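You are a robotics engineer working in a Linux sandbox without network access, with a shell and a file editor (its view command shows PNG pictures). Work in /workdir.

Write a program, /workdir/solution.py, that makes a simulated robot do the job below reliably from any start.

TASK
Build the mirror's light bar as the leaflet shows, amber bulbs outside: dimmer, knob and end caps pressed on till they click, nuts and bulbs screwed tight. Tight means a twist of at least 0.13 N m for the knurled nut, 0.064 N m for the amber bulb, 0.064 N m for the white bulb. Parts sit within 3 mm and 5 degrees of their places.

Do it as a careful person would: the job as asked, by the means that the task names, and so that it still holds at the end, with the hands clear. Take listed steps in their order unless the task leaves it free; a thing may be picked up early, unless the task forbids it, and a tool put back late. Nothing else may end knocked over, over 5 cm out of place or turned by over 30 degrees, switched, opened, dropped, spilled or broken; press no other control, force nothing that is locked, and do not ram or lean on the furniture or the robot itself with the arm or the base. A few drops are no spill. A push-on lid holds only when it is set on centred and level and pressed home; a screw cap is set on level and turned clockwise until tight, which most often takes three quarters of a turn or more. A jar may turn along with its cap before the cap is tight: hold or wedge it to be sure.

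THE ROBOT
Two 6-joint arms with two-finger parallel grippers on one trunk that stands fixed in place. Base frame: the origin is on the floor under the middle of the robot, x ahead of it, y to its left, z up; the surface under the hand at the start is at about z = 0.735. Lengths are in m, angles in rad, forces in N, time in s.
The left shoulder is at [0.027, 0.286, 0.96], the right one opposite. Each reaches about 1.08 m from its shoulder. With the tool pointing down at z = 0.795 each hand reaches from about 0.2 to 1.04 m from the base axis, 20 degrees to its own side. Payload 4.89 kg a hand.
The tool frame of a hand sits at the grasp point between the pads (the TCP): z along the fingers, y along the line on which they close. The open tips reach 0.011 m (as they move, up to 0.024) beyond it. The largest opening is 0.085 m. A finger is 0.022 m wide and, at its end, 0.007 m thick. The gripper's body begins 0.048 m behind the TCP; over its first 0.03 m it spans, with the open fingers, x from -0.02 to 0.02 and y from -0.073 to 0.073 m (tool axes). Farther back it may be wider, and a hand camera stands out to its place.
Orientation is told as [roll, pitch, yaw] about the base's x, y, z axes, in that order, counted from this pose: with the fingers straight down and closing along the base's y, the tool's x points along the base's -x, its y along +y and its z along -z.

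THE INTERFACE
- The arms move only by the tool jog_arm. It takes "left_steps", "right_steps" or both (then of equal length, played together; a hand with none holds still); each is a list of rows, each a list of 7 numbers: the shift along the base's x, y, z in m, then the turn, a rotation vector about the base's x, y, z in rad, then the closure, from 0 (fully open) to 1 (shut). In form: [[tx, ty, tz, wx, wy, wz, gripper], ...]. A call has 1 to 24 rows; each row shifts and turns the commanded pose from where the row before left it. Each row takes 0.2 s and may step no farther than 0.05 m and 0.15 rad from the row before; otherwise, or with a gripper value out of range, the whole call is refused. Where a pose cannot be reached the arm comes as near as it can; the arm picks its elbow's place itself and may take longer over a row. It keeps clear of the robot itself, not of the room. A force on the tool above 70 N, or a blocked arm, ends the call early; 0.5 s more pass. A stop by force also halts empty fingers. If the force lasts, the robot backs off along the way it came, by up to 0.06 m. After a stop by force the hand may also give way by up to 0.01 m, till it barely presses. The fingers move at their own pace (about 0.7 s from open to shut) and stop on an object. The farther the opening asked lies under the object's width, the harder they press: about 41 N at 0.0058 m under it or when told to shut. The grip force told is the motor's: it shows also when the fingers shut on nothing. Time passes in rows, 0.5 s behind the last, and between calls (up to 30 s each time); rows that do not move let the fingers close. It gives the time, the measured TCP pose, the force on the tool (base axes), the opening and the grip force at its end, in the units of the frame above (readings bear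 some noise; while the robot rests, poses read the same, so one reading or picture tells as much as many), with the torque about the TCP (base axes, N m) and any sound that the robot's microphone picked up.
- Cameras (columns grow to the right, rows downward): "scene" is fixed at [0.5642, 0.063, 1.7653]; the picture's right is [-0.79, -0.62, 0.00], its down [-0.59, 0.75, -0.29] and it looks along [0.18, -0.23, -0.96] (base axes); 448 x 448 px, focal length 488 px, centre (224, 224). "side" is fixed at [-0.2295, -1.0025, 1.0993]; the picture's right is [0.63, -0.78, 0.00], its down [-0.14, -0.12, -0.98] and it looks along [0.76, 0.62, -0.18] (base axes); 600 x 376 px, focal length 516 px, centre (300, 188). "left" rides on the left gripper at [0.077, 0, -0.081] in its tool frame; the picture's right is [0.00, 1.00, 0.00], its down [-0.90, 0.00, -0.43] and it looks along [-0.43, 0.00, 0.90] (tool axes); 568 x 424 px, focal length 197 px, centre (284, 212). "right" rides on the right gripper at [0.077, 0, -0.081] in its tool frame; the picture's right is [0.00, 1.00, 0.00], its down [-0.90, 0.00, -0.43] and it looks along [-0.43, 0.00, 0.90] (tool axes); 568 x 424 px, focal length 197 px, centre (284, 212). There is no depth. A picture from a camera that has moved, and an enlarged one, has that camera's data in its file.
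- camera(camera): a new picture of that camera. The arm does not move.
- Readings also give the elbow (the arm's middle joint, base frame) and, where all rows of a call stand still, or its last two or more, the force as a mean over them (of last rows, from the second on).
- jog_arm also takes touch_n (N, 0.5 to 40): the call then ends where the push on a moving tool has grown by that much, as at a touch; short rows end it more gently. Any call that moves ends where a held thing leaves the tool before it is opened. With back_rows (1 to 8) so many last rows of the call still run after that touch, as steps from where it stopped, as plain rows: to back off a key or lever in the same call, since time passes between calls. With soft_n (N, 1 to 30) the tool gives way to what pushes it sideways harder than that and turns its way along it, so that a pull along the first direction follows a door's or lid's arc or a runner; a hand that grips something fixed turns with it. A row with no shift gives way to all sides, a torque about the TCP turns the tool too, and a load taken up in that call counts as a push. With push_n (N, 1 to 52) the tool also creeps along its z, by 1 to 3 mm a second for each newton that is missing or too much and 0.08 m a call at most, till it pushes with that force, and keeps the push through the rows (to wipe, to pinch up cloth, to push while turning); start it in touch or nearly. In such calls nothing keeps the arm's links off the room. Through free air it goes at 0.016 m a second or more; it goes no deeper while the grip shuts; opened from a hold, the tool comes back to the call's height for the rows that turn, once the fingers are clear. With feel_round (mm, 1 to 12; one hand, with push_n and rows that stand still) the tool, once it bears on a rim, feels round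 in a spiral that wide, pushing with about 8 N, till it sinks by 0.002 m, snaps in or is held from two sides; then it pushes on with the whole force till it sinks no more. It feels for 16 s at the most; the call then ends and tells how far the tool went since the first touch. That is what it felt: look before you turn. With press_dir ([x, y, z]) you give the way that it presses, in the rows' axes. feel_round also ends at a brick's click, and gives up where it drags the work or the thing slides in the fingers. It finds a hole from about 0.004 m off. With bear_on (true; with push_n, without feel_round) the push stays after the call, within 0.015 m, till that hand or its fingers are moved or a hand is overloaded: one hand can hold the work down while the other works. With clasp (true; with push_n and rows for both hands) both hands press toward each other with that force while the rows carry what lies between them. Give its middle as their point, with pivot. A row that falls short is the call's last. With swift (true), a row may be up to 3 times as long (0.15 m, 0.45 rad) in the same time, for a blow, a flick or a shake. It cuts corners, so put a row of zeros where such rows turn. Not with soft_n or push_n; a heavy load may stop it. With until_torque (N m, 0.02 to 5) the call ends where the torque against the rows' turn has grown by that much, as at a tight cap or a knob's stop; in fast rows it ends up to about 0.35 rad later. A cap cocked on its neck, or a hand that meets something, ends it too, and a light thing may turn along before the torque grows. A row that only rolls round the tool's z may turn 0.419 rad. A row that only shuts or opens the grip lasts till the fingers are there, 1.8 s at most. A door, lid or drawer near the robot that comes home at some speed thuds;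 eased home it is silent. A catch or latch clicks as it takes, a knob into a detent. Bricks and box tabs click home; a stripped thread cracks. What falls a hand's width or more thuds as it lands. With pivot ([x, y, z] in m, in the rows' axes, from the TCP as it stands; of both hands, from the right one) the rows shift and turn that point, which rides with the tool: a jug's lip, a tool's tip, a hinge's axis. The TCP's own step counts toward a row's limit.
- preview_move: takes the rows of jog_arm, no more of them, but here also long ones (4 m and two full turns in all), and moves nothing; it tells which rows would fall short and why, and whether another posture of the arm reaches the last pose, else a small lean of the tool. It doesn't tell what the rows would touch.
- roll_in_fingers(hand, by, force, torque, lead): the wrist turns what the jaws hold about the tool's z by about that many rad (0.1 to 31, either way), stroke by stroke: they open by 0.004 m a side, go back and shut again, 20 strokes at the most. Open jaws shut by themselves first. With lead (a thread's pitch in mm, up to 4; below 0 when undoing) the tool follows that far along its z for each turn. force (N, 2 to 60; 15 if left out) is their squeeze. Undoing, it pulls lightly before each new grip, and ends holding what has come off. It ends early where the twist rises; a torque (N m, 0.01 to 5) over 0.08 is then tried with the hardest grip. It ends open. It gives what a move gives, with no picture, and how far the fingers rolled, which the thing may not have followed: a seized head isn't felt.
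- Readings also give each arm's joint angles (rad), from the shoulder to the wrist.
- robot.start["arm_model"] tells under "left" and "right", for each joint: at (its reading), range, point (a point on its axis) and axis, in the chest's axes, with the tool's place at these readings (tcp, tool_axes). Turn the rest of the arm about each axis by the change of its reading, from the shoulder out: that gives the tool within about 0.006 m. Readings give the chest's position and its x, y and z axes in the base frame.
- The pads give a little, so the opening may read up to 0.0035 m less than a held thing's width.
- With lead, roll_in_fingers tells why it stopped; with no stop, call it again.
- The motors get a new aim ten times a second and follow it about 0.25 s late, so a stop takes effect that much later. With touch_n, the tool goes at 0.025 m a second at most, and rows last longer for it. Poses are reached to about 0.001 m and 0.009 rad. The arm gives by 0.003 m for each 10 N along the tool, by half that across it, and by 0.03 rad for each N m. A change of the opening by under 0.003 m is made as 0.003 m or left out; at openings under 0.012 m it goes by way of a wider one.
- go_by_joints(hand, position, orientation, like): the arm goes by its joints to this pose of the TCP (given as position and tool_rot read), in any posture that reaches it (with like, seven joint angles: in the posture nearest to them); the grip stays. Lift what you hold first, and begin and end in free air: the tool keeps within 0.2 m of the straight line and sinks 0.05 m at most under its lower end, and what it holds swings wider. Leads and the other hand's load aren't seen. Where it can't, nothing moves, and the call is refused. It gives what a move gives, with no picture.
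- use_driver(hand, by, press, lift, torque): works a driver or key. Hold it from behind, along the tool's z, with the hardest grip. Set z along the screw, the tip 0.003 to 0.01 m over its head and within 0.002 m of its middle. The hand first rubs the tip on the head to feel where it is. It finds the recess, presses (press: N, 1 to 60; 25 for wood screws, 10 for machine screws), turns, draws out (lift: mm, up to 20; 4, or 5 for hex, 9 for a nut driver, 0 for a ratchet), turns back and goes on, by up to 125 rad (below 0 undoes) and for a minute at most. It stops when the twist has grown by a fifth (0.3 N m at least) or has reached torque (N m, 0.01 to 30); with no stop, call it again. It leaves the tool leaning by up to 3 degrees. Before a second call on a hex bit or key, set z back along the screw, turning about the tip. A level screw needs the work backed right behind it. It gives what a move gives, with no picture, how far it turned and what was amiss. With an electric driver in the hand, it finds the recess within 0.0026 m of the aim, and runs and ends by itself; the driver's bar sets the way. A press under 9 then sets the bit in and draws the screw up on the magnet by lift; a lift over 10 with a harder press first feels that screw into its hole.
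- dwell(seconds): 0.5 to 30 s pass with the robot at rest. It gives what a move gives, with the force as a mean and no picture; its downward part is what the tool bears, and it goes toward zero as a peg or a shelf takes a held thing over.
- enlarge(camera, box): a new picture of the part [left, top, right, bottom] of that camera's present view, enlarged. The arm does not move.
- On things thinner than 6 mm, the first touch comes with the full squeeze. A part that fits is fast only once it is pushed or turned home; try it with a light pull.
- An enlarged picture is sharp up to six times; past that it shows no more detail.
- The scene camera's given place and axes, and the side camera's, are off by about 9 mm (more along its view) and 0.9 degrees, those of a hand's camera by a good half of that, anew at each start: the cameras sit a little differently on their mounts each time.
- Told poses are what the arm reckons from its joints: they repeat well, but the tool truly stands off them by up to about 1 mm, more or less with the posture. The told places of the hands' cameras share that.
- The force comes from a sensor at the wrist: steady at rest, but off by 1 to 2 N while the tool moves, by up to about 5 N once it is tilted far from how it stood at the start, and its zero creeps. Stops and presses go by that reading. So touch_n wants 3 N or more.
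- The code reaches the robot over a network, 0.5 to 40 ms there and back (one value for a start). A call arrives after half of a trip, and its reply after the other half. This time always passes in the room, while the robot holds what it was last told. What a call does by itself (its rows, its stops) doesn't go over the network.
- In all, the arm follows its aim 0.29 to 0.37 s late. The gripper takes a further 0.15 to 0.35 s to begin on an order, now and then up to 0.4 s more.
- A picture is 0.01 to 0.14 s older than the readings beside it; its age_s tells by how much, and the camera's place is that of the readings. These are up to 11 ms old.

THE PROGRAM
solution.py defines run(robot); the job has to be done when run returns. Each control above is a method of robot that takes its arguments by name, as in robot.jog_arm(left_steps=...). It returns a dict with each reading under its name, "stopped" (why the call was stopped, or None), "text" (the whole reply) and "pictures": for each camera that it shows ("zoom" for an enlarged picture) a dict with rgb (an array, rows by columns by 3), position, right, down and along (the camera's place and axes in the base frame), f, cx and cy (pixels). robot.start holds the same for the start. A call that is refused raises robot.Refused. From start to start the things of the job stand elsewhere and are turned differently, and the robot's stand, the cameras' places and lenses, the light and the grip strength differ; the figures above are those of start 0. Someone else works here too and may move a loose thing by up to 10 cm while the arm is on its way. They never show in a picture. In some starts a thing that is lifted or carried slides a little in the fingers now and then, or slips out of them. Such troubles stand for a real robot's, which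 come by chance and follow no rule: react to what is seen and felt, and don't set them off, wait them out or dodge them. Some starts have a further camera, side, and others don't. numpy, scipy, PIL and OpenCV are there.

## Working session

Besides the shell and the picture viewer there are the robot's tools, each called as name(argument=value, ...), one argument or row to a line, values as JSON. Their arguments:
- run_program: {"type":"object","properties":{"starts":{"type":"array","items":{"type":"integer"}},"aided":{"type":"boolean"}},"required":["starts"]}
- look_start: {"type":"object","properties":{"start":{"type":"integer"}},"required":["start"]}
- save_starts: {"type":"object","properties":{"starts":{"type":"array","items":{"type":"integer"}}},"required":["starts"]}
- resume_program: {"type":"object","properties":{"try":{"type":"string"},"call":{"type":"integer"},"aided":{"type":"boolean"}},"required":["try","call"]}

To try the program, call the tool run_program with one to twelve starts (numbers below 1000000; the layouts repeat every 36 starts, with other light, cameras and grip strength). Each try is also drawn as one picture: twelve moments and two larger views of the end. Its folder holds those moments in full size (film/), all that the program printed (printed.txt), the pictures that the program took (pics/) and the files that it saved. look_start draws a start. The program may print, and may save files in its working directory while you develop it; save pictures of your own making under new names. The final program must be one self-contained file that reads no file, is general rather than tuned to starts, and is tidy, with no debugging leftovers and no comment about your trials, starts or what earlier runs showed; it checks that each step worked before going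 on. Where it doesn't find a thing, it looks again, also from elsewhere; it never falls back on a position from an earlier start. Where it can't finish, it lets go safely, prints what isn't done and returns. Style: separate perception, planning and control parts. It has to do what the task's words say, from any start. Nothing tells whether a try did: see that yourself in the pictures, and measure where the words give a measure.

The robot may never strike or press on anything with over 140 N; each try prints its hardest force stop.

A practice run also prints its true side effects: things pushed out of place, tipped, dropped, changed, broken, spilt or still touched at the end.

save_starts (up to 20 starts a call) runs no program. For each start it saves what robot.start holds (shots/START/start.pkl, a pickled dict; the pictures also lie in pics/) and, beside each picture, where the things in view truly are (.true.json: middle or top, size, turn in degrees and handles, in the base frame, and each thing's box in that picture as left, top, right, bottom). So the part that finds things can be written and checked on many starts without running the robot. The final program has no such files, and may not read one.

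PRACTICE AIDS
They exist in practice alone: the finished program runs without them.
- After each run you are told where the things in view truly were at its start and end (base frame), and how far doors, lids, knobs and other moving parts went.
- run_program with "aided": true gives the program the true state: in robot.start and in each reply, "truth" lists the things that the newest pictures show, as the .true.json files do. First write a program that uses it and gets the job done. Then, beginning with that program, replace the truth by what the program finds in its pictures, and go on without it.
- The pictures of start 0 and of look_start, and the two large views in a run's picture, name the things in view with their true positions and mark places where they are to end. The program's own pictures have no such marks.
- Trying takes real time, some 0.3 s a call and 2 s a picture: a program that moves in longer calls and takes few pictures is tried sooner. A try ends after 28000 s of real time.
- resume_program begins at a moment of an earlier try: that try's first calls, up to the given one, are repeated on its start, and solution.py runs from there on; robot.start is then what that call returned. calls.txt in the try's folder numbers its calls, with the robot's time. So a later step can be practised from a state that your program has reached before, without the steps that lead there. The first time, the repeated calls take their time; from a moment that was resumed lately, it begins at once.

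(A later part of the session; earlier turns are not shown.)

```bash
cd /workdir && ls src; cat src/44_plan.py
```

```text
00_base.py
10_shapes.py
11_kit.py
20_view.py
22_find.py
24_parts.py
26_calibrate.py
28_scene.py
40_arm.py
42_space.py
44_plan.py
60_hand.py
70_lookout.py
80_fitter.py
90_main.py


@dataclass
class Fitting:
    """How a kind of part goes on; heights are in mm above its seat."""
    entry: float  # where it first meets the rail's pins, studs or sockets
    caught: float  # below this they hold it in line
    most_tilt: float  # of the tool that brings it, in degrees
    clicks: bool = False
    thread: float = 0.0  # where its thread takes
    lead: float = 0.0
    torque: float = 0.0
    squeeze: float = 0.0  # of the fingers while they run it down its thread

    @property
    def force(self):
        """A push that leads it onto its seat, yet is too light to shift it in the fingers."""
        return 11 if self.clicks else 8


FITTINGS = {
    "dimmer": Fitting(8, 6.3, 1, clicks=True),
    "cover": Fitting(32, 9, 26),
    "nut": Fitting(11, 8, 1, thread=5, lead=0.8, torque=0.18, squeeze=20),
    "knob": Fitting(11, 6, 1, clicks=True),
    "cap": Fitting(11, 6, 1, clicks=True),
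    "rosette": Fitting(29, 12, 26),
    "sleeve": Fitting(19, 8, 38),
    "bulb": Fitting(20, 14, 76, thread=8.4, lead=2.8, torque=0.1, squeeze=8),
}


@dataclass
class Seat:
    """A part's place in the rail's frame, in mm."""
    kind: str
    x: float
    height: float

    @property
    def fitting(self):
        return FITTINGS[self.kind.split()[-1]]

    @property
    def pose(self):
        return pose((self.x * MM, 0, self.height * MM), turn(UP * np.pi / 2) if self.kind == "cap" else None)

    def carries(self, rail, thing):
        """Whether a part stands on this seat's pins, stud or socket already."""
        off = inverse(rail @ self.pose) @ thing.pose
        return (thing.kind == self.kind and off[2, 2] > 0.985 and np.hypot(*off[:2, 3]) < 0.003
                and off[2, 3] < self.fitting.caught * MM)

    def __str__(self):
        return f"the {self.kind} at {self.x:+.0f} mm"


# The leaflet's steps, in their order.
LEAFLET = [
    [Seat("dimmer", 0, BASE_TOP)],
    [Seat("cover", 0, BASE_TOP)],
    [Seat("nut", x, COVER_TOP) for x in STUDS],
    [Seat("knob", 0, COVER_TOP + 3)] + [Seat("cap", x, BASE_TOP) for x in CAP_PLACES],
    [Seat("rosette", x, COVER_TOP) for x in SOCKETS],
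    [Seat("sleeve", x, COVER_TOP + 10) for x in SOCKETS],
    [Seat(f"{colour} bulb", x, 110) for colour, x in zip(("amber", "white", "white", "amber"), SOCKETS)],
]

BOXES = ("dimmer", "cap", "cover")
TILTS = np.array([0, -12, 12, -25, 25, -37, 37, -45, 45, -53, 53]) * DEG
HOVER = 0.045


@dataclass
class Move:
    """How a hand takes a part (`grasp` is the tool's pose in the part's frame) and where it brings it.

    With a seat, the part is fitted there; otherwise it is set down at the goal, or pulled there over the bench.
    """
    thing: Thing
    hand: str
    grasp: np.ndarray
    width: float
    opening: float
    cost: float
    goal: np.ndarray = None
    seat: Seat = None
    pulled: bool = False
    askew: np.ndarray = field(default_factory=pose)  # how the closing fingers turn the part, in its own frame

    @property
    def approach(self):
        """The tool's pose before it comes down around the part."""
        tool = self.thing.pose @ self.grasp
        return shifted(tool, (0.025 if self.pulled else HOVER) * way_out(tool))


def cheapest_first(moves):
    return sorted(moves, key=lambda move: move.cost)


def grip_axes(thing):
    """Axes of the tool whose pads would lie flat on a part, or touch it on a diameter."""
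    axes = thing.pose[:3, :3]
    if "bulb" in thing.kind:
        every = [turn(UP * yaw) @ turn(EX * roll * DEG) @ tool_axes(0, tilt)
                 for yaw in YAWS for roll in (0, -18, 18, -28, 28) for tilt in TILTS]
        return [a for a in every if abs(a[:, 1] @ axes[:, 2]) < 0.42]
    if thing.kind in BOXES:
        sides = {"cover": (1,), "dimmer": (0, 1), "cap": (0, 1, 2)}[thing.kind]
        lines = [sign * axes[:, k] for k in sides for sign in (1, -1)]
    else:
        level = unit(np.cross(axes[:, 2], EY if abs(axes[2, 2]) > 0.99 else UP))
        lines = [turn(axes[:, 2] * yaw) @ level for yaw in YAWS]
    downs = [(y, unit(y * y[2] - UP)) for y in lines if abs(y[2]) < 0.48]
    return [np.c_[np.cross(y, z), y, z] @ turn(EY * tilt) for y, z in downs for tilt in TILTS]


def grips(thing, up):
    """Triples (tool pose, width, cost) of grips whose tips stay off the ground, now and when `up` points up."""
    main, points, centre = apply(thing.pose, thing.shape.solids[0].points), thing.points, thing.middle
    deepest, room = 0.6 * thing.shape.middle[2], 0.0018
    if thing.kind == "rosette" and thing.upright:  # its rim is so low that the tips go right down to the bench
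        deepest, room = thing.shape.middle[2], 0.0
    low = thing.kind == "rosette" or (thing.kind in BOXES and not thing.upright and thing.pose[2, :3] @ up > 0.5)
    shifts = range(-100, 101, 20) if thing.kind == "cover" else (0, -4.5, 4.5) + (-8.5, 8.5) * bool(low)
    choices = [(shift * MM, deepest) for shift in shifts]
    if "bulb" in thing.kind:
        centre, deepest, choices = thing.pose[:3, 3], 0.014, [(0, 0.014), (0, 0.005)]
    floors = [(normal, (points @ normal).min() + room) for normal in (UP, thing.pose[:3, :3] @ up)]
    least = 0.002 if floors[1][0][2] > 0.5 else 0.001 if thing.kind == "rosette" or "bulb" in thing.kind else -0.003
    for axes, (shift, depth) in itertools.product(grip_axes(thing), choices):
        x, y, z = axes.T
        width = 2 * GLOBE * MM if "bulb" in thing.kind else round(np.ptp(main @ y), 3)
        start = centre + shift * (unit(x * (1, 1, 0)) if thing.kind == "cover" else x)
        for normal, level in floors:
            corner = start @ normal - 0.011 * abs(normal @ x) - (width / 2 + 0.0105) * abs(normal @ y)
            depth = min(depth, (corner - level) / max(-normal @ z, 0.05))
        if depth > least:
            off_centre = (shift / 0.06) ** 2 if thing.kind == "cover" else abs(shift) / 0.02
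            cost = (0.6 * (angle_between(z, -UP) / (45 * DEG)) ** 2 + 2 * abs(y[2]) + off_centre
                    + ramp(depth, min(deepest, 0.008), 0.0) + ramp(depth, 0.002, -0.003))
            if "bulb" in thing.kind and not thing.upright:
                cost += 1.5 * ramp(x @ thing.pose[:3, 2], -0.25, 0.0)  # the globe would hide the base from the camera
            yield pose(start + (depth - finger_reach(width)) * z, axes), width, cost


def way_out(tools):
    """The direction in which open fingers leave a part: as nearly upward as they can without brushing it."""
    closing = tools[..., :3, 1]
    return unit(UP - closing * closing[..., 2:])


def strain(arm, tools, rise):
    """A cost for working at some tool poses and above them; infinite where that is out of reach."""
    joints, above = arm.solve(tools, 0.035), arm.solve(shifted(tools, rise), 0.035)
    cost = ramp(np.minimum(joints[..., 2], above[..., 2]), 0.75, 0.25) + 0.5 * ramp(np.abs(joints[..., 5]), 1.4, 3.0)
    return np.where(np.isfinite(cost), cost, np.inf)


def crowding(arm, space, tools, opening):
    """A cost for having the open gripper at some tool poses; infinite where it would touch something."""
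    body = gripper_skin(round(opening, 3))
    room = np.minimum(space.clearance(arm, tools, body, 5),
                      space.clearance(arm, shifted(tools, 0.02 * way_out(tools)), body, 5))
    return np.where(room > 0.0008, 3 * ramp(room, 0.008, 0.0) ** 2, np.inf)


def picks(arms, space, thing, up):
    """The ways to take a part that are in reach and clear, the best first."""
    options, moves = list(grips(thing, up)), []
    for (hand, arm), width in itertools.product(arms.items(), {width for _, width, _ in options}):
        tools, costs = (np.array([option[k] for option in options if option[1] == width]) for k in (0, 2))
        costs = costs + strain(arm, tools, HOVER * way_out(tools))
        tools, costs = tools[np.isfinite(costs)], costs[np.isfinite(costs)]
        if len(tools):
            openings = width + np.array([0.014, 0.007])
            extra = np.array([crowding(arm, space, tools, opening) for opening in openings]) + [[0], [0.5]]
            moves += [Move(thing, hand, inverse(thing.pose) @ tool, width, openings[k], cost)
                      for tool, k, cost in zip(tools, extra.argmin(0), costs + extra.min(0)) if np.isfinite(cost)]
    return cheapest_first(moves)


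def deliveries(arms, space, moves, goals, most_tilt, rise):
    """For each goal that one of the moves can take its part to, the best such move."""
    best = {}
    for hand, width in {(move.hand, move.width) for move in moves}:
        own = [move for move in moves if (move.hand, move.width) == (hand, width)]
        tools = np.array(goals)[:, None] @ np.array([move.grasp for move in own])
        tilts = np.arccos(np.clip(-tools[..., 2, 2], -1, 1))
        costs = [move.cost for move in own] + strain(arms[hand], tools, rise * UP) + 0.6 * (tilts / (45 * DEG)) ** 2
        costs[(tilts > most_tilt) | (np.abs(tools[..., 2, 1]) > 0.6)] = np.inf
        ranked = np.argsort(costs, axis=1)[:, :max(1200 // len(goals), 6)]
        pairs = [(g, m) for g, row in enumerate(ranked) for m in row if np.isfinite(costs[g, m])]
        if pairs:
            extras = crowding(arms[hand], space, shifted([tools[pair] for pair in pairs], 0.005 * UP), width + 0.007)
            for (g, m), extra in zip(pairs, extras):
                if costs[g, m] + extra < (best[g].cost if g in best else np.inf):
                    best[g] = replace(own[m], cost=costs[g, m] + extra, goal=goals[g])
    return cheapest_first(best.values())


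def laid(thing, up):
    """A part's pose on the bench, with its middle over the origin, when the direction `up` of its own frame is up."""
    axes = Rotation.align_vectors([UP], [up])[0].as_matrix()
    return pose(np.r_[-(axes @ thing.shape.middle)[:2], -(thing.shape.points @ axes.T)[:, 2].min()], axes)


def next_ups(thing):
    """Directions of a part's own frame that may be up when it is set down again, the more useful first."""
    now = thing.pose[2, :3]
    if "bulb" in thing.kind:
        spins = YAWS[::6] if thing.upright else [heading(now)]
        return [turn(UP * spin) @ (np.cos(BULB_LEAN), 0, np.sin(BULB_LEAN)) for spin in spins]
    if now[2] < -0.7:
        return [EY, -EY] + [EX, -EX] * (thing.kind not in BOXES)
    side = unit(now * (np.eye(3)[np.abs(now[:2]).argmax()] if thing.kind in BOXES else (1, 1, 0)))
    return [UP] if thing.upright else [UP, side]


def outward(rail, seat):
    """The direction from the rail's middle toward a seat."""
    return np.sign(seat.x) * rail[:3, 0]


class Planner:
    """Finds the next move that brings one part nearer to its seat. After setbacks it varies its choice of grip."""

    def __init__(self, arms, scene, thing, setbacks=0):
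        self.arms, self.scene, self.thing, self.setbacks = arms, scene, thing, setbacks
        self.space = Space(scene.heights([thing]))

    def picks(self, thing, up):
        chance, spread = np.random.default_rng(self.setbacks), np.clip(self.setbacks - 1, 0, 3)
        return cheapest_first(replace(move, cost=move.cost + spread * chance.random())
                              for move in picks(self.arms, self.space, thing, up))

    def to_seat(self, thing, seat):
        """The best move straight to the seat, or None."""
        if not (thing.upright or "bulb" in thing.kind):
            return None
        goals = [self.scene.rail @ seat.pose @ pose(axes=turn(UP * yaw))
                 for yaw in ((0, np.pi) if thing.kind in BOXES else YAWS)]
        if thing.kind == "cover":
            goals = [min(goals, key=lambda goal: angle_between(goal[:3, 0], thing.pose[:3, 0]))]
        moves = self.picks(thing, UP)
        groups = [(moves, goals)]
        if thing.kind == "cap":  # the fingers are wider than a cap, and must not stand out toward the cover
            away = outward(self.scene.rail, seat)
            groups = [([move for move in moves if goal[:3, :3] @ move.grasp[:3, 3] @ away > 0.003], [goal])
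                      for goal in goals]
        found = [replace(move, seat=seat) for group in groups for move in deliveries(
            self.arms, self.space, *group, seat.fitting.most_tilt * DEG, seat.fitting.entry * MM + 0.03)]
        return min(found, key=lambda move: move.cost, default=None)

    def at_seat(self, seat):
        """The best way to hold a part at its seat, or None if there is no room for that."""
        return self.to_seat(Thing(seat.kind, self.scene.rail @ seat.pose), seat)

    def spots(self, near, kept_free=False):
        """Places on the bench, outside cells to be kept free, with room for the part and for the fingers around it."""
        radius = np.linalg.norm(self.thing.shape.points - self.thing.shape.middle, axis=1).max()
        next_door = (self.scene.caution == 1) & (np.abs(BENCH.xy[..., 1] - self.scene.rail[1, 3]) > 0.4)
        firm = distance_to(~self.scene.firm | kept_free | next_door) * BENCH.cell
        room = np.minimum(self.space.layers[0], firm + 0.008) - radius
        merit = np.minimum(room, 0.045) - 0.1 * np.linalg.norm(BENCH.xy - near, axis=-1)
        merit = np.where(room > 0.014, merit, -1).astype(np.float32)
        return [BENCH.xy[cell] for cell in BENCH.peaks(merit, -0.5, 0.03, 8)]

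    def to_bench(self, moves, up, spots):
        """Those of some moves that can set the part down at one of the spots, the best first."""
        rest, ranked = laid(self.thing, up), []
        for rank, spot in enumerate(spots):
            found = deliveries(self.arms, self.space, moves, [flat(spot, yaw) @ rest for yaw in YAWS], 56 * DEG, HOVER)
            round_one = up @ UP > 0.9 and self.thing.kind not in BOXES
            ranked += [replace(move, cost=move.cost + 0.15 * rank) for move in found[:1 if round_one else 24]]
            if len(ranked) >= 40:
                break
        return cheapest_first(ranked)

    def aside(self, kept_free):
        """A move that takes the part off some cells, or None."""
        up = next_ups(self.thing)[-1]
        moves = self.picks(self.thing, up)[:150]
        return next(iter(self.to_bench(moves, up, self.spots((0.66, self.thing.middle[1]), kept_free))), None)

    def toward(self, seat, thing=None, stops=2):
        """The first move on a way to the seat with so many stops at most, bearing the whole way's cost; or None."""
        thing = thing or self.thing
        best = self.to_seat(thing, seat)
        if not stops or thing.kind == "cover" or (best and (best.cost < 4 or seat.carries(self.scene.rail, thing))):
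            return best
        spots = self.spots((0.66, apply(self.scene.rail, seat.pose[:3, 3])[1] / 3))
        for further, up in itertools.product(range(stops), next_ups(thing)):
            tried = []
            for move in self.to_bench(self.picks(thing, up)[:150], up, spots):
                if len(tried) >= (5 if further else 10) or (best and best.cost < move.cost + 3):
                    break
                if all(gap(move.goal, other) > 0.02 or np.linalg.norm(turn_vector(move.goal @ inverse(other))) > 0.7
                       for other in tried):
                    tried.append(move.goal)
                    rest = self.toward(seat, Thing(thing.kind, move.goal), further)
                    if rest and (not best or move.cost + rest.cost + 1.5 < best.cost):
                        best = replace(move, cost=move.cost + rest.cost + 1.5)
            if best and best.cost < 9:
                break
        return best

    def pull(self, seat):
        """A move that draws the cover nearer with a finger in each of two of its holes; or None."""
        cover, moves = self.thing, []
        inward = cover.pose[:3, 1] * -np.sign(cover.pose[0, 1])
        shifts = np.arange(0, 0.12, 0.01)[:, None] * inward
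        lifts = (self.to_seat(Thing("cover", shifted(cover.pose, shift)), seat) for shift in shifts)
        needed = next((k for k, lift in enumerate(lifts) if lift and lift.cost < 6), len(shifts))
        ways = itertools.product(self.arms.items(), (*STUDS, 0), np.arange(15, 46, 5) * DEG, (1, -1))
        for (hand, arm), along, tilt, side in ways:
            axes, depth = tool_axes(heading(side * inward), side * tilt), 0.021 * np.sin(tilt) * np.cos(tilt)
            corner = apply(cover.pose, (along * MM, 0, COVER_HEIGHT * MM - depth)) + inward * depth / np.tan(2 * tilt)
            tool = pose(corner + 0.011 * side * axes[:, 0] - finger_reach(FULL_OPENING) * axes[:, 2], axes)
            tools = np.array([shifted(tool, shift) for shift in shifts[:needed + 3]])
            costs = strain(arm, tools, 0.025 * UP)
            last = np.cumprod(np.isfinite(costs + crowding(arm, self.space, tools, FULL_OPENING))).sum() - 1
            if last > 2:
                cost = costs[0] + abs(tilt - 25 * DEG) + abs(along) / 200 - last
                moves.append(Move(cover, hand, inverse(cover.pose) @ tool, 0, FULL_OPENING, cost,
                                  shifted(cover.pose, shifts[last]), pulled=True))
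        return min(moves, key=lambda move: move.cost, default=None)

    def fetch(self):
        """A move that brings the part nearer by a grip that is askew, or None."""
        thing, space, up, moves = self.thing, Space(self.scene.heights()), next_ups(self.thing)[-1], []
        for skew in np.array([15, -15, 30, -30, 45, -45]) * DEG:
            turned = Thing(thing.kind, pose(thing.middle, turn(UP * skew)) @ pose(-thing.middle) @ thing.pose)
            for move in [move for move in self.picks(turned, up) if move.width < 0.05][:25]:
                tool = turned.pose @ move.grasp
                x, y, z = apply(inverse(tool) @ thing.pose, thing.shape.skin).T
                span = 2 * np.abs(y[(np.abs(x) < 0.013) & (z < finger_reach(move.width) + 0.002)]).max(initial=0)
                extra = crowding(self.arms[move.hand], space, tool[None], FULL_OPENING)[0] + 200 * (span - move.width)
                if np.isfinite(extra):
                    moves.append(replace(move, opening=FULL_OPENING, cost=move.cost + extra + abs(skew)))
        for move in self.to_bench(moves, up, self.spots((0.66, thing.middle[1]))):
            askew = inverse(thing.pose) @ move.thing.pose
            move = replace(move, thing=thing, grasp=askew @ move.grasp)
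            if "bulb" in thing.kind:  # the fingers turn all but a globe in line
                return replace(move, goal=move.goal @ inverse(askew))
            return replace(move, askew=askew)
        return None

    def nearer(self, seat):
        """A move for a part that no plain grip can bring to its seat, or None."""
        return self.pull(seat) if self.thing.kind == "cover" else self.fetch()


def headroom(arms, move):
    """A map of the level up to which things may stand without being in the way of a move."""
    start, shift = move.thing.pose, (move.goal - move.thing.pose)[:3, 3]
    places = [move.goal] if move.seat else []
    if move.pulled:
        places = [shifted(start, share * shift) for share in np.linspace(0, 1, 12)]
    tools = np.array([start] + places) @ move.grasp
    points = np.vstack([*apply(tools, gripper_skin(round(move.opening, 3))), *arms[move.hand].wrist_skin(tools),
                        *(apply(place, move.thing.shape.skin) for place in places)])
    levels = np.full(BENCH.shape, np.inf, np.float32)
    np.minimum.at(levels, BENCH.index(points), points[:, 2] - 0.006)
    return cv2.erode(levels, cv2.getStructuringElement(cv2.MORPH_ELLIPSE, (11, 11)))


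def make_room(arms, scene, thing, seat):
    """Plan for a part as if its small neighbours were gone. Gives a move that takes one out of its way, or None."""
    cleared = copy.copy(scene)
    cleared.loose = [other for other in scene.loose if other is thing or other.kind in ("rack", "cover")]
    planner = Planner(arms, cleared, thing)
    moves = list(filter(None, [planner.toward(seat) or planner.nearer(seat), planner.at_seat(seat)]))
    if not moves:
        return None
    levels = np.min([headroom(arms, move) for move in moves], 0)
    skins = {other: apply(other.pose, other.shape.skin) for other in scene.loose if other not in cleared.loose}
    in_the_way = [other for other, skin in skins.items() if np.any(skin[:, 2] > levels[BENCH.index(skin)])]
    return next(filter(None, (Planner(arms, scene, other).aside(levels < TABLE + 0.06) for other in in_the_way)), None)


def pairings(scene, seats):
    """Pairs of a part and a seat, the best first: parts that lie on the rail, then the rest from right to left."""
    pairs = []
    for kind in sorted({seat.kind for seat in seats}):
        things = sorted((thing for thing in scene.loose if thing.kind == kind), key=lambda thing: thing.middle[1])
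        places = sorted((seat for seat in seats if seat.kind == kind), key=lambda seat: (scene.rail @ seat.pose)[1, 3])
        for (i, thing), (k, seat) in itertools.product(enumerate(things), enumerate(places)):
            on_rail = thing.propped and abs(apply(inverse(scene.rail), thing.middle)[1]) < 0.045
            pairs.append(((not seat.carries(scene.rail, thing), not on_rail, abs(i - k),
                           gap(thing.pose, scene.rail @ seat.pose)), thing, seat))
    return [pair[1:] for pair in sorted(pairs, key=lambda pair: pair[0])]


def next_move(arms, scene, seats, setbacks):
    """The next move toward filling some seats, or None. Where seats or parts are hemmed in, it makes room first."""
    pairs = pairings(scene, seats)
    for scene.caution in (1, 0.62, 0.4):
        stuck = []
        for thing, seat in pairs:
            planner = Planner(arms, scene, thing, setbacks)
            if planner.at_seat(seat):
                if move := planner.toward(seat):
                    return move
                stuck.append(thing)
        for thing, seat in pairs:
            if move := make_room(arms, scene, thing, seat):
                return move
            if thing in stuck and (move := Planner(arms, scene, thing).nearer(seat)):
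                return move
    return None


def screwing_grip(arms, space, thing):
    """The best grip from straight above on a part that stands on its thread."""
    for move in picks(arms, space, thing, UP):
        if move.grasp[2, 2] < -0.999 and np.hypot(*move.grasp[:2, 3]) < MM:
            return move
    raise Setback(f"no hand can turn the {thing.kind}")
```

```bash
cd /workdir && cat > solution.py <<'EOF'
import numpy as np
def run(robot):
    r = robot.start
    print({k: r[k] for k in r if k.startswith('left_') and 'joint' not in k})
    free = 2*np.pi*(8.4/2.8-0.42)
    seq=[(free,8)]+[(0.5,8)]*9+[(3.0,8),(3.0,15),(3.0,25)]
    for by, force in seq:
        r = robot.roll_in_fingers(hand='left', by=float(by), force=force, torque=0.1, lead=2.8)
        print(by, force, r['stopped'], '|', r['fingers rolled'], r['left_position'], r['left_tool_rot'], r['left_opening'], r['left_wrist_force'], r['left_torque'], r.get('heard'))
        print('   ', r['text'][:400].replace('\n',' / '))
EOF
```

```text
(no output)
```

resume_program(
  try="060_start238",
  call=612,
)

```text
start 238: the program ran to its end; ended at 1758 s after 13 calls; force stops 0; side effects: globe bulb is still touched; picture: runs/061_start238/film.png
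truly, at the start (base frame, m): lamp rail middle [0.778, -0.077, 0.77], turned -94.0 degrees; steel cover middle [0.882, -0.074, 0.748], turned -91.0 degrees; brass rosette middle [0.69, 0.169, 0.74], turned 8.0 degrees; lamp sleeve middle [0.59, -0.433, 0.746], turned -146.0 degrees; brass rosette middle [0.609, 0.082, 0.74], turned 99.0 degrees; lamp sleeve middle [0.585, -0.207, 0.746], turned 99.0 degrees; brass rosette middle [0.587, 0.006, 0.74], turned -18.0 degrees; lamp sleeve middle [0.786, -0.389, 0.746], turned -112.0 degrees; brass rosette middle [0.593, -0.111, 0.74], turned 11.0 degrees; lamp sleeve middle [0.657, -0.185, 0.746], turned 15.0 degrees; dimmer module middle [0.592, -0.307, 0.75], turned 164.0 degrees; knurled nut middle [0.636, -0.252, 0.743], turned 30.0 degrees; end cap middle [0.902, 0.171, 0.743], turned -85.0 degrees; knurled nut middle [0.697, -0.071, 0.743], turned 138.0 degrees; end cap middle [0.908, -0.368, 0.743], turned -8.0 degrees; dimmer knob middle [0.696, -0.354, 0.743], turned 117.0 degrees
truly, at the end (base frame, m): lamp rail middle [0.773, -0.077, 0.77], turned -94.0 degrees; steel cover middle [0.773, -0.076, 0.763], turned -94.0 degrees; brass rosette middle [0.776, -0.029, 0.781], turned 38.0 degrees; lamp sleeve middle [0.764, -0.219, 0.797], turned 166.0 degrees; brass rosette middle [0.783, 0.065, 0.781], turned 93.0 degrees; lamp sleeve middle [0.777, -0.03, 0.797], turned -159.0 degrees; brass rosette middle [0.77, -0.124, 0.781], turned -68.0 degrees; lamp sleeve middle [0.77, -0.124, 0.797], turned -48.0 degrees; brass rosette middle [0.764, -0.219, 0.781], turned 75.0 degrees; lamp sleeve middle [0.782, 0.065, 0.797], turned -110.0 degrees; dimmer module middle [0.773, -0.077, 0.77], turned 86.0 degrees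; knurled nut middle [0.767, -0.172, 0.784], turned 122.0 degrees; end cap middle [0.785, 0.12, 0.764], turned 86.0 degrees; knurled nut middle [0.779, 0.018, 0.784], turned -12.0 degrees; end cap middle [0.76, -0.274, 0.764], turned -94.0 degrees; dimmer knob middle [0.773, -0.077, 0.787], turned 56.0 degrees
1] / left_opening: 0.0 / left_grasp_force: 25.3 / left_joint angles: [-0.738, -0.29, 0.0, 1.976, 1.684, 1.58, -0.744] / left_elbow: [-0.0249, 0.333, 1.3671] / right_position: [0.7826, -0.0282, 0.8617] / right_tool_rot: [-0.0
0.5 8 the jaws are shut, and hold nothing | 0.0 [0.4207, 0.5699, 1.0799] [0.005, 0.007, -0.005] 0.0 [0.1, -0.4, 2.0] [0.13, -0.01, 0.02] None
    t: 1751.6 / left_position: [0.4207, 0.5699, 1.0799] / left_tool_rot: [0.005, 0.007, -0.005] / left_wrist_force: [0.1, -0.4, 2.0] / left_mean force: [0.06, -0.48, 1.5] / left_torque: [0.13, -0.01, 0.02] / left_opening: 0.0 / left_grasp_force: 25.4 / left_joint angles: [-0.738, -0.29, 0.0, 1.976, 1.684, 1.58, -0.744] / left_elbow: [-0.0249, 0.333, 1.3671] / right_position: [0.7826, -0.0282, 0.8617] / right_tool_rot: [-0.
3.0 8 the jaws are shut, and hold nothing | 0.0 [0.4208, 0.5699, 1.0799] [0.005, 0.007, -0.005] 0.0 [0.1, -0.2, 1.6] [0.1, -0.02, 0.01] None
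    t: 1753.8 / left_position: [0.4208, 0.5699, 1.0799] / left_tool_rot: [0.005, 0.007, -0.005] / left_wrist_force: [0.1, -0.2, 1.6] / left_mean force: [0.05, -0.51, 1.46] / left_torque: [0.1, -0.02, 0.01] / left_opening: 0.0 / left_grasp_force: 25.7 / left_joint angles: [-0.738, -0.29, 0.0, 1.976, 1.684, 1.58, -0.744] / left_elbow: [-0.0249, 0.333, 1.3671] / right_position: [0.7826, -0.0282, 0.8617] / right_tool_rot: [-0.
3.0 15 the jaws are shut, and hold nothing | 0.0 [0.4208, 0.5699, 1.0799] [0.005, 0.007, -0.005] 0.0 [0.1, -0.4, 1.6] [0.13, -0.01, 0.01] None
    t: 1756.0 / left_position: [0.4208, 0.5699, 1.0799] / left_tool_rot: [0.005, 0.007, -0.005] / left_wrist_force: [0.1, -0.4, 1.6] / left_mean force: [0.07, -0.49, 1.48] / left_torque: [0.13, -0.01, 0.01] / left_opening: 0.0 / left_grasp_force: 25.5 / left_joint angles: [-0.738, -0.29, 0.0, 1.976, 1.684, 1.58, -0.744] / left_elbow: [-0.0249, 0.333, 1.3671] / right_position: [0.7826, -0.0282, 0.8617] / right_tool_rot: [-0
3.0 25 the jaws are shut, and hold nothing | 0.0 [0.4208, 0.5699, 1.08] [0.005, 0.007, -0.005] 0.0 [0.0, -0.4, 1.3] [0.11, -0.02, 0.01] None
    t: 1758.2 / left_position: [0.4208, 0.5699, 1.08] / left_tool_rot: [0.005, 0.007, -0.005] / left_wrist_force: [0.0, -0.4, 1.3] / left_mean force: [0.06, -0.47, 1.47] / left_torque: [0.11, -0.02, 0.01] / left_opening: 0.0 / left_grasp_force: 24.9 / left_joint angles: [-0.738, -0.29, 0.0, 1.976, 1.684, 1.58, -0.744] / left_elbow: [-0.0249, 0.333, 1.3671] / right_position: [0.7826, -0.0282, 0.8617] / right_tool_rot: [-0.0
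```

```bash
cd /workdir && cat > solution.py <<'EOF'
import numpy as np
def run(robot):
    r = robot.start
    print({k: r[k] for k in r if k.startswith('right_') and 'joint' not in k})
    free = 2*np.pi*(8.4/2.8-0.42)
    seq=[(free,8)]+[(0.5,8)]*9+[(3.0,8),(3.0,15),(3.0,25)]
    for by, force in seq:
        r = robot.roll_in_fingers(hand='right', by=float(by), force=force, torque=0.1, lead=2.8)
        print(round(by,1), force, r['stopped'], '|', r['fingers rolled'], r['right_position'], r['right_opening'], r['right_wrist_force'], r['right_torque'], r.get('heard'), r['t'])
    print([l for l in r['text'].split('\n') if not l.startswith(('left','right','chest'))])
EOF
```

```text
(no output)
```

resume_program(
  try="060_start238",
  call=612,
)

```text
start 238: the program ran to its end; ended at 1953 s after 13 calls; force stops 0; side effects: none; picture: runs/062_start238/film.png
truly, at the start (base frame, m): lamp rail middle [0.778, -0.077, 0.77], turned -94.0 degrees; steel cover middle [0.882, -0.074, 0.748], turned -91.0 degrees; brass rosette middle [0.69, 0.169, 0.74], turned 8.0 degrees; lamp sleeve middle [0.59, -0.433, 0.746], turned -146.0 degrees; brass rosette middle [0.609, 0.082, 0.74], turned 99.0 degrees; lamp sleeve middle [0.585, -0.207, 0.746], turned 99.0 degrees; brass rosette middle [0.587, 0.006, 0.74], turned -18.0 degrees; lamp sleeve middle [0.786, -0.389, 0.746], turned -112.0 degrees; brass rosette middle [0.593, -0.111, 0.74], turned 11.0 degrees; lamp sleeve middle [0.657, -0.185, 0.746], turned 15.0 degrees; dimmer module middle [0.592, -0.307, 0.75], turned 164.0 degrees; knurled nut middle [0.636, -0.252, 0.743], turned 30.0 degrees; end cap middle [0.902, 0.171, 0.743], turned -85.0 degrees; knurled nut middle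 [0.697, -0.071, 0.743], turned 138.0 degrees; end cap middle [0.908, -0.368, 0.743], turned -8.0 degrees; dimmer knob middle [0.696, -0.354, 0.743], turned 117.0 degrees
truly, at the end (base frame, m): lamp rail middle [0.777, -0.074, 0.77], turned -94.0 degrees; steel cover middle [0.777, -0.073, 0.763], turned -95.0 degrees; brass rosette middle [0.781, -0.026, 0.781], turned 38.0 degrees; lamp sleeve middle [0.766, -0.216, 0.797], turned 165.0 degrees; brass rosette middle [0.788, 0.068, 0.781], turned 93.0 degrees; lamp sleeve middle [0.781, -0.026, 0.797], turned -160.0 degrees; brass rosette middle [0.773, -0.121, 0.781], turned -69.0 degrees; lamp sleeve middle [0.773, -0.121, 0.797], turned -49.0 degrees; brass rosette middle [0.766, -0.216, 0.781], turned 74.0 degrees; lamp sleeve middle [0.788, 0.068, 0.797], turned -110.0 degrees; knurled nut middle [0.77, -0.169, 0.784], turned 122.0 degrees; end cap middle [0.792, 0.123, 0.764], turned 85.0 degrees; knurled nut middle [0.784, 0.021, 0.784], turned -13.0 degrees; end cap middle [0.762, -0.271, 0.764], turned -94.0 degrees; dimmer knob middle [0.777, -0.074, 0.787], turned 55.0 degrees; amber bulb middle [0.787, 0.068, 0.827], turned -140.0 degrees
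{'right_position': [0.7826, -0.0282, 0.8617], 'right_tool_rot': [-0.005, -0.002, 0.003], 'right_wrist_force': [-1.2, -0.8, 0.6], 'right_mean force': [-1.08, -0.69, 0.63], 'right_torque': [0.11, -0.15, -0.01], 'right_opening': 0.0439, 'right_grasp_force': 26.6, 'right_elbow': [0.3761, -0.303, 1.2189]}
16.2 8 None | 16.214 [0.7799, -0.0257, 0.863] 0.0647 [-1.3, -0.6, 0.1] [0.09, -0.17, -0.02] None 1794.8
0.5 8 None | 0.506 [0.78, -0.0259, 0.863] 0.0647 [-1.5, -0.4, -0.7] [0.06, -0.2, -0.02] None 1801.1
0.5 8 None | 0.506 [0.7802, -0.026, 0.8629] 0.0647 [-1.4, -0.7, -0.2] [0.08, -0.19, -0.02] None 1807.4
0.5 8 None | 0.506 [0.78, -0.0259, 0.8627] 0.0647 [-0.7, -0.3, 0.0] [0.04, -0.09, -0.03] None 1814.2
0.5 8 None | 0.506 [0.7801, -0.0261, 0.8628] 0.0653 [-1.2, -0.7, 0.3] [0.08, -0.18, -0.01] None 1827.6
0.5 8 None | 0.506 [0.78, -0.0262, 0.8619] 0.0653 [-0.7, -0.7, -0.2] [0.09, -0.07, -0.02] None 1834.1
0.5 8 None | 0.506 [0.7801, -0.0263, 0.8614] 0.0653 [-1.2, -1.2, -0.2] [0.16, -0.15, -0.02] None 1848.4
0.5 8 None | 0.506 [0.78, -0.0263, 0.8616] 0.0647 [-1.2, -0.3, -0.1] [0.04, -0.17, -0.01] None 1855.0
0.5 8 None | 0.506 [0.7801, -0.0265, 0.8619] 0.0647 [-1.0, -0.6, 0.1] [0.08, -0.13, -0.01] None 1868.4
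0.5 8 None | 0.506 [0.7798, -0.0265, 0.862] 0.0647 [-1.1, -0.8, 0.1] [0.12, -0.16, -0.02] None 1874.4
3.0 8 None | 3.002 [0.7803, -0.0247, 0.8614] 0.0647 [-0.7, -0.6, 0.2] [0.08, -0.08, -0.03] None 1899.7
3.0 15 None | 3.002 [0.7806, -0.0252, 0.8616] 0.0647 [-1.0, -0.5, 0.2] [0.06, -0.14, -0.02] None 1925.8
3.0 25 None | 3.002 [0.7803, -0.0253, 0.8625] 0.0647 [-0.8, -1.0, -0.1] [0.13, -0.09, -0.01] None 1952.5
['t: 1952.5', 'fingers rolled: 3.002', 'strokes: 3']
```

```bash
cd /workdir; grep -n "roll" runs/054_start76/log.txt | tail -32 | cut -c1-220; cat tmp/trace.py | head -80
```

```text
70:[124]     r {'by': 0.5, 'force': 20, 'torque': 0.18, 'lead': 0.8} z 69.3 F [-0.9  0.2  1.1] op 0.0275   fingers rolled=0.506 strokes=1
71:[125]     r {'by': 0.5, 'force': 20, 'torque': 0.18, 'lead': 0.8} z 69.5 F [-0.7  0.3  0.7] op 0.0275  the twist at the wrist rose to the torque asked for fingers rolled=0.244 strokes=2
86:[142]     r {'by': 25.0, 'force': 20, 'torque': 0.18, 'lead': 0.8} z 71.7 F [-1.1  0.7  1.2] op 0.0275   fingers rolled=19.373 strokes=7
87:[143]     r {'by': 17.25797034085699, 'force': 20, 'torque': 0.18, 'lead': 0.8} z 70.6 F [-0.7  0.2  1.2] op 0.0275   fingers rolled=15.708 strokes=6
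88:[144]     r {'by': 1.549970340856989, 'force': 20, 'torque': 0.18, 'lead': 0.8} z 70.5 F [-0.9  0.1  1. ] op 0.0275   fingers rolled=1.553 strokes=2
89:[145]     r {'by': 0.5, 'force': 20, 'torque': 0.18, 'lead': 0.8} z 70.4 F [-0.8  0.   1.1] op 0.0288   fingers rolled=0.506 strokes=1
90:[146]     r {'by': 0.5, 'force': 20, 'torque': 0.18, 'lead': 0.8} z 70.3 F [-0.7  0.3  1.1] op 0.0288   fingers rolled=0.506 strokes=1
91:[147]     r {'by': 0.5, 'force': 20, 'torque': 0.18, 'lead': 0.8} z 70.3 F [-0.7  0.4  1.2] op 0.0275  the twist at the wrist rose to the torque asked for fingers rolled=0.017 strokes=2
299:[409]     r {'by': 16.210618092523337, 'force': 8, 'torque': 0.1, 'lead': 2.8} z 123.0 F [-0.3  0.1  1.2] op 0.064   fingers rolled=16.214 strokes=7
300:[410]     r {'by': 0.5, 'force': 8, 'torque': 0.1, 'lead': 2.8} z 123.2 F [-0.3 -0.2  1. ] op 0.064   fingers rolled=0.506 strokes=1
301:[411]     r {'by': 0.5, 'force': 8, 'torque': 0.1, 'lead': 2.8} z 123.3 F [-0.1 -0.2  1.2] op 0.064   fingers rolled=0.506 strokes=1
302:[412]     r {'by': 0.5, 'force': 8, 'torque': 0.1, 'lead': 2.8} z 123.4 F [-0.2 -0.1  0.8] op 0.064   fingers rolled=0.506 strokes=1
303:[413]     r {'by': 0.5, 'force': 8, 'torque': 0.1, 'lead': 2.8} z 124.1 F [-0.6 -0.5  0.9] op 0.0636   fingers rolled=0.506 strokes=1
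304:[414]     r {'by': 0.5, 'force': 8, 'torque': 0.1, 'lead': 2.8} z 124.4 F [-0.2 -0.1  1.1] op 0.0645  the twist at the wrist rose to the torque asked for fingers rolled=0.14 strokes=2
325:[444]     r {'by': 16.210618092523337, 'force': 8, 'torque': 0.1, 'lead': 2.8} z 121.1 F [-0.1 -0.4  1.1] op 0.0636   fingers rolled=16.214 strokes=7
326:[445]     r {'by': 0.5, 'force': 8, 'torque': 0.1, 'lead': 2.8} z 121.1 F [-0.5  0.   0.9] op 0.0645   fingers rolled=0.506 strokes=1
327:[446]     r {'by': 0.5, 'force': 8, 'torque': 0.1, 'lead': 2.8} z 121.2 F [-0.2 -0.4  0.5] op 0.0645   fingers rolled=0.506 strokes=1
328:[447]     r {'by': 0.5, 'force': 8, 'torque': 0.1, 'lead': 2.8} z 121.2 F [-0.5 -0.2  0.7] op 0.0645   fingers rolled=0.506 strokes=1
329:[448]     r {'by': 0.5, 'force': 8, 'torque': 0.1, 'lead': 2.8} z 121.3 F [-0.5 -0.2  0.8] op 0.0645   fingers rolled=0.506 strokes=1
330:[449]     r {'by': 0.5, 'force': 8, 'torque': 0.1, 'lead': 2.8} z 121.8 F [-0.6 -0.2  0.8] op 0.0645  the twist at the wrist rose to the torque asked for fingers rolled=0.14 strokes=2
352:[478]     r {'by': 16.210618092523337, 'force': 8, 'torque': 0.1, 'lead': 2.8} z 122.5 F [-0.3 -0.3  0.5] op 0.064   fingers rolled=16.214 strokes=7
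353:[479]     r {'by': 0.5, 'force': 8, 'torque': 0.1, 'lead': 2.8} z 122.7 F [-0.8 -0.3  0.3] op 0.064   fingers rolled=0.506 strokes=1
354:[480]     r {'by': 0.5, 'force': 8, 'torque': 0.1, 'lead': 2.8} z 122.8 F [-0.6 -0.2  0.8] op 0.064   fingers rolled=0.506 strokes=1
355:[481]     r {'by': 0.5, 'force': 8, 'torque': 0.1, 'lead': 2.8} z 122.9 F [-0.6 -0.1  1.1] op 0.064   fingers rolled=0.506 strokes=1
356:[482]     r {'by': 0.5, 'force': 8, 'torque': 0.1, 'lead': 2.8} z 123.0 F [-0.8 -0.3  1. ] op 0.064   fingers rolled=0.506 strokes=1
357:[483]     r {'by': 0.5, 'force': 8, 'torque': 0.1, 'lead': 2.8} z 123.6 F [-0.7 -0.2  0.6] op 0.0636  the twist at the wrist rose to the torque asked for fingers rolled=0.14 strokes=2
378:[514]     r {'by': 16.210618092523337, 'force': 8, 'torque': 0.1, 'lead': 2.8} z 121.5 F [-0.8  0.5  1. ] op 0.0645   fingers rolled=16.214 strokes=7
379:[515]     r {'by': 0.5, 'force': 8, 'torque': 0.1, 'lead': 2.8} z 121.5 F [-0.4  0.1  1. ] op 0.0645   fingers rolled=0.506 strokes=1
380:[516]     r {'by': 0.5, 'force': 8, 'torque': 0.1, 'lead': 2.8} z 121.6 F [-0.9  0.2  0.8] op 0.0645   fingers rolled=0.506 strokes=1
381:[517]     r {'by': 0.5, 'force': 8, 'torque': 0.1, 'lead': 2.8} z 121.5 F [-0.7  0.6  0.5] op 0.0645   fingers rolled=0.506 strokes=1
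382:[518]     r {'by': 0.5, 'force': 8, 'torque': 0.1, 'lead': 2.8} z 121.5 F [-0.5 -0.1  0.7] op 0.0645   fingers rolled=0.506 strokes=1
383:[519]     r {'by': 0.5, 'force': 8, 'torque': 0.1, 'lead': 2.8} z 121.8 F [-0.9  0.6  0.4] op 0.0645  the twist at the wrist rose to the torque asked for fingers rolled=0.14 strokes=2


import pickle, time
np.set_printoptions(precision=2,suppress=True,linewidth=170)
LOG=open('log.txt','w'); T0=time.time(); NC=[0]; REC=[]; JOB=[None]
def log(*a): print(f'[{NC[0]}]',*a,file=LOG,flush=True)
def _wrap(cls,name,before=None,after=None):
    f=getattr(cls,name) if not isinstance(cls,dict) else cls[name]
    def g(*a,**k):
        if before: before(*a,**k)
        r=f(*a,**k)
        if after: after(r,*a,**k)
        return r
    if isinstance(cls,dict): cls[name]=g
    else: setattr(cls,name,g)
def d6(A,B): return np.r_[(A[:3,3]-B[:3,3])/MM,turn_vector(A@inverse(B))/DEG].round(1)
def _mv(r,link,control,**k):
    NC[0]+=1; rep=link.reply; h=k.get('hand') or ('left' if 'left_steps' in k else 'right')
    opt={a:b for a,b in k.items() if 'steps' not in a and a not in('hand','press_dir')}
    if r or opt or rep.get('heard'):
        log('   ',h[0],opt,'z',round((rep[h+'_position'][2]-TABLE)/MM,1),'F',np.round(rep[h+'_wrist_force'],1),'op',rep[h+'_opening'],rep.get('heard') or '',(r or '').replace('the force on the tool changed by as much as was asked','TOUCH').split('): ')[-1].split(';')[0],*[f'{a}={b}' for a,b in rep.items() if not a.startswith(('left','right','chest')) and a not in('t','text','stopped','pictures','heard','truth')])
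_wrap(Link,'move',after=_mv)
def _lk(v,hand,*a,**k):
    NC[0]+=1; v.n=NC[0]; REC.append((v.n,v.hand,v.tool,v.opening,v.f,v.centre+.5))
_wrap(Hand,'look',after=_lk)
G=globals(); EV=[]
def _fh(r,view,kind,held):
    log('  held',kind,'fit',np.r_[r[1].x[:3]/MM,r[1].x[3:]/DEG].round(1),f'sup {r[1].support:.2f} n {r[1].count}','spread',np.r_[r[1].spread[:3]/MM,r[1].spread[3:]/DEG].round(1)); EV.append(('held',view.n,kind,held))
_wrap(G,'find_held',after=_fh)
LASTFIT=[None]
_wrap(G,'fit_on_bench',after=lambda r,*a,**k: LASTFIT.__setitem__(0,r[1]))
def _fr(r,lo,views,screens=(),near=None):
    f=LASTFIT[0]; log('  rail',r,(f.x[:3]/MM).round(1),round(f.x[5]/DEG,2),f'sup {f.support:.2f} n {f.count}',(f.spread[:2]/MM).round(2)); EV.append(('rail',views[-1].n,lo.scene.rail,[(t.kind,t.pose) for t in lo.scene.built]))
_wrap(Lookout,'follow_rail',after=_fr)
INS=[False]
def _rp(r,views,guess,*a,**k):
    if len(views)==1: log('  part',guess.kind,d6(r.pose,guess.pose),f'merit {r.merit:.2f} sup {LASTFIT[0] and LASTFIT[0].support:.2f}'); EV.append(('part',views[0].n,guess.kind,guess.pose,r.pose))
_wrap(G,'refit_around',after=_rp)
_wrap(G,'find_on_axis',after=lambda r,views,kind,place,*a: log('  seated?',d6(r.pose,place),f'{r.merit:.2f}'))
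def _co(f,m):
    tl=lambda T:f'{angle_between(T[:3,2],-UP)/DEG:.0f}'
    log(f'MOVE {time.time()-T0:.0f}s {m.thing.kind} {m.hand} at {m.thing.middle[:2].round(3).tolist()} tilt {tl(m.thing.pose@m.grasp)},{tl(m.goal@m.grasp)} cost {m.cost:.1f} ->',m.seat or ('pull' if m.pulled else m.goal[:2,3].round(3).tolist()))
_wrap(Fitter,'carry_out',before=_co)
_wrap(Hand,'grip',before=lambda h,m: log('  grip err',d6(h.tool,m.thing.pose@m.grasp)),after=lambda r,h,m: log('  opening',round((h.opening-m.width)/MM,1),'force',h.reading('grasp_force')))
def _ft(r,h,goal): log('    feel err',d6(h.tool,goal))
_wrap(Hand,'feel_to',after=_ft)
_wrap(Hand,'push',after=lambda r,h,*a,**k: log('    eased z',round((h.tool[2,3]-TABLE)/MM,1),h.reading('wrist_force').round(1)))
_wrap(Fitter,'insert',after=lambda r,f,h,seat,goal: log('  inserted',r,d6(h.tool@h.held,f.scene.rail@goal)))
_wrap(G,'find_stray',after=lambda r,v,k,*a: log('  STRAY',k,r and (r.middle.round(4).tolist(),r.pose[:3,2].round(2).tolist(),round(float(r.merit),2))))

def _sv(r,lo,wanted,seats):
    sc=lo.scene; log(f'SURVEY {time.time()-T0:.0f}s',sc.rail[:2,3].round(4).tolist(),round(heading(sc.rail[:,0])/DEG,1),len(wanted),len(sc.loose)-1,' '.join(f'{t.kind[:3]}:{t.merit:.2f}' for t in sc.loose))
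_wrap(Lookout,'survey',after=_sv)
def _dump():
    j=JOB[0]; pickle.dump(dict(rec=REC,ev=EV,mounts=j.hands['left'].link.mounts,states=STATES),open('D.pkl','wb'))
STATES={}
def _adv(j,seats,setbacks):
    sc=j.scene; JOB[0]=j
    if not any(h.move for h in j.hands.values()):
        STATES[NC[0]]=dict(rail=sc.rail,built=[(t.kind,t.pose) for t in sc.built],loose=[(t.kind,t.pose,t.merit,t.evidence) for t in sc.loose],maps=MAPS(sc),open=[(s.kind,s.x) for s in j.open_seats],asked={n:h.asked for n,h in j.hands.items()},doubt=j.in_doubt)
    _dump()
import zlib
_MC={}
def MAPS(sc):
    if id(sc.firm) not in _MC: _MC[id(sc.firm)]=(sc.firm,zlib.compress(pickle.dumps((sc.clutter,sc.firm))))
    return _MC[id(sc.firm)][1]
_wrap(Job,'advance',before=_adv)
_A=Job.advance
def _adv2(*a):
    try: return _A(*a)
    except Setback: raise
    except Exception:
        import traceback; log('SETBACK GLITCH',traceback.format_exc().replace('\n',' | ')); raise
Job.advance=_adv2
_S=Setback.__init__
def _si(self,*a): _S(self,*a); log('SETBACK',*a)
Setback.__init__=_si
_run=run
def run(robot):
    if RESUME:
```

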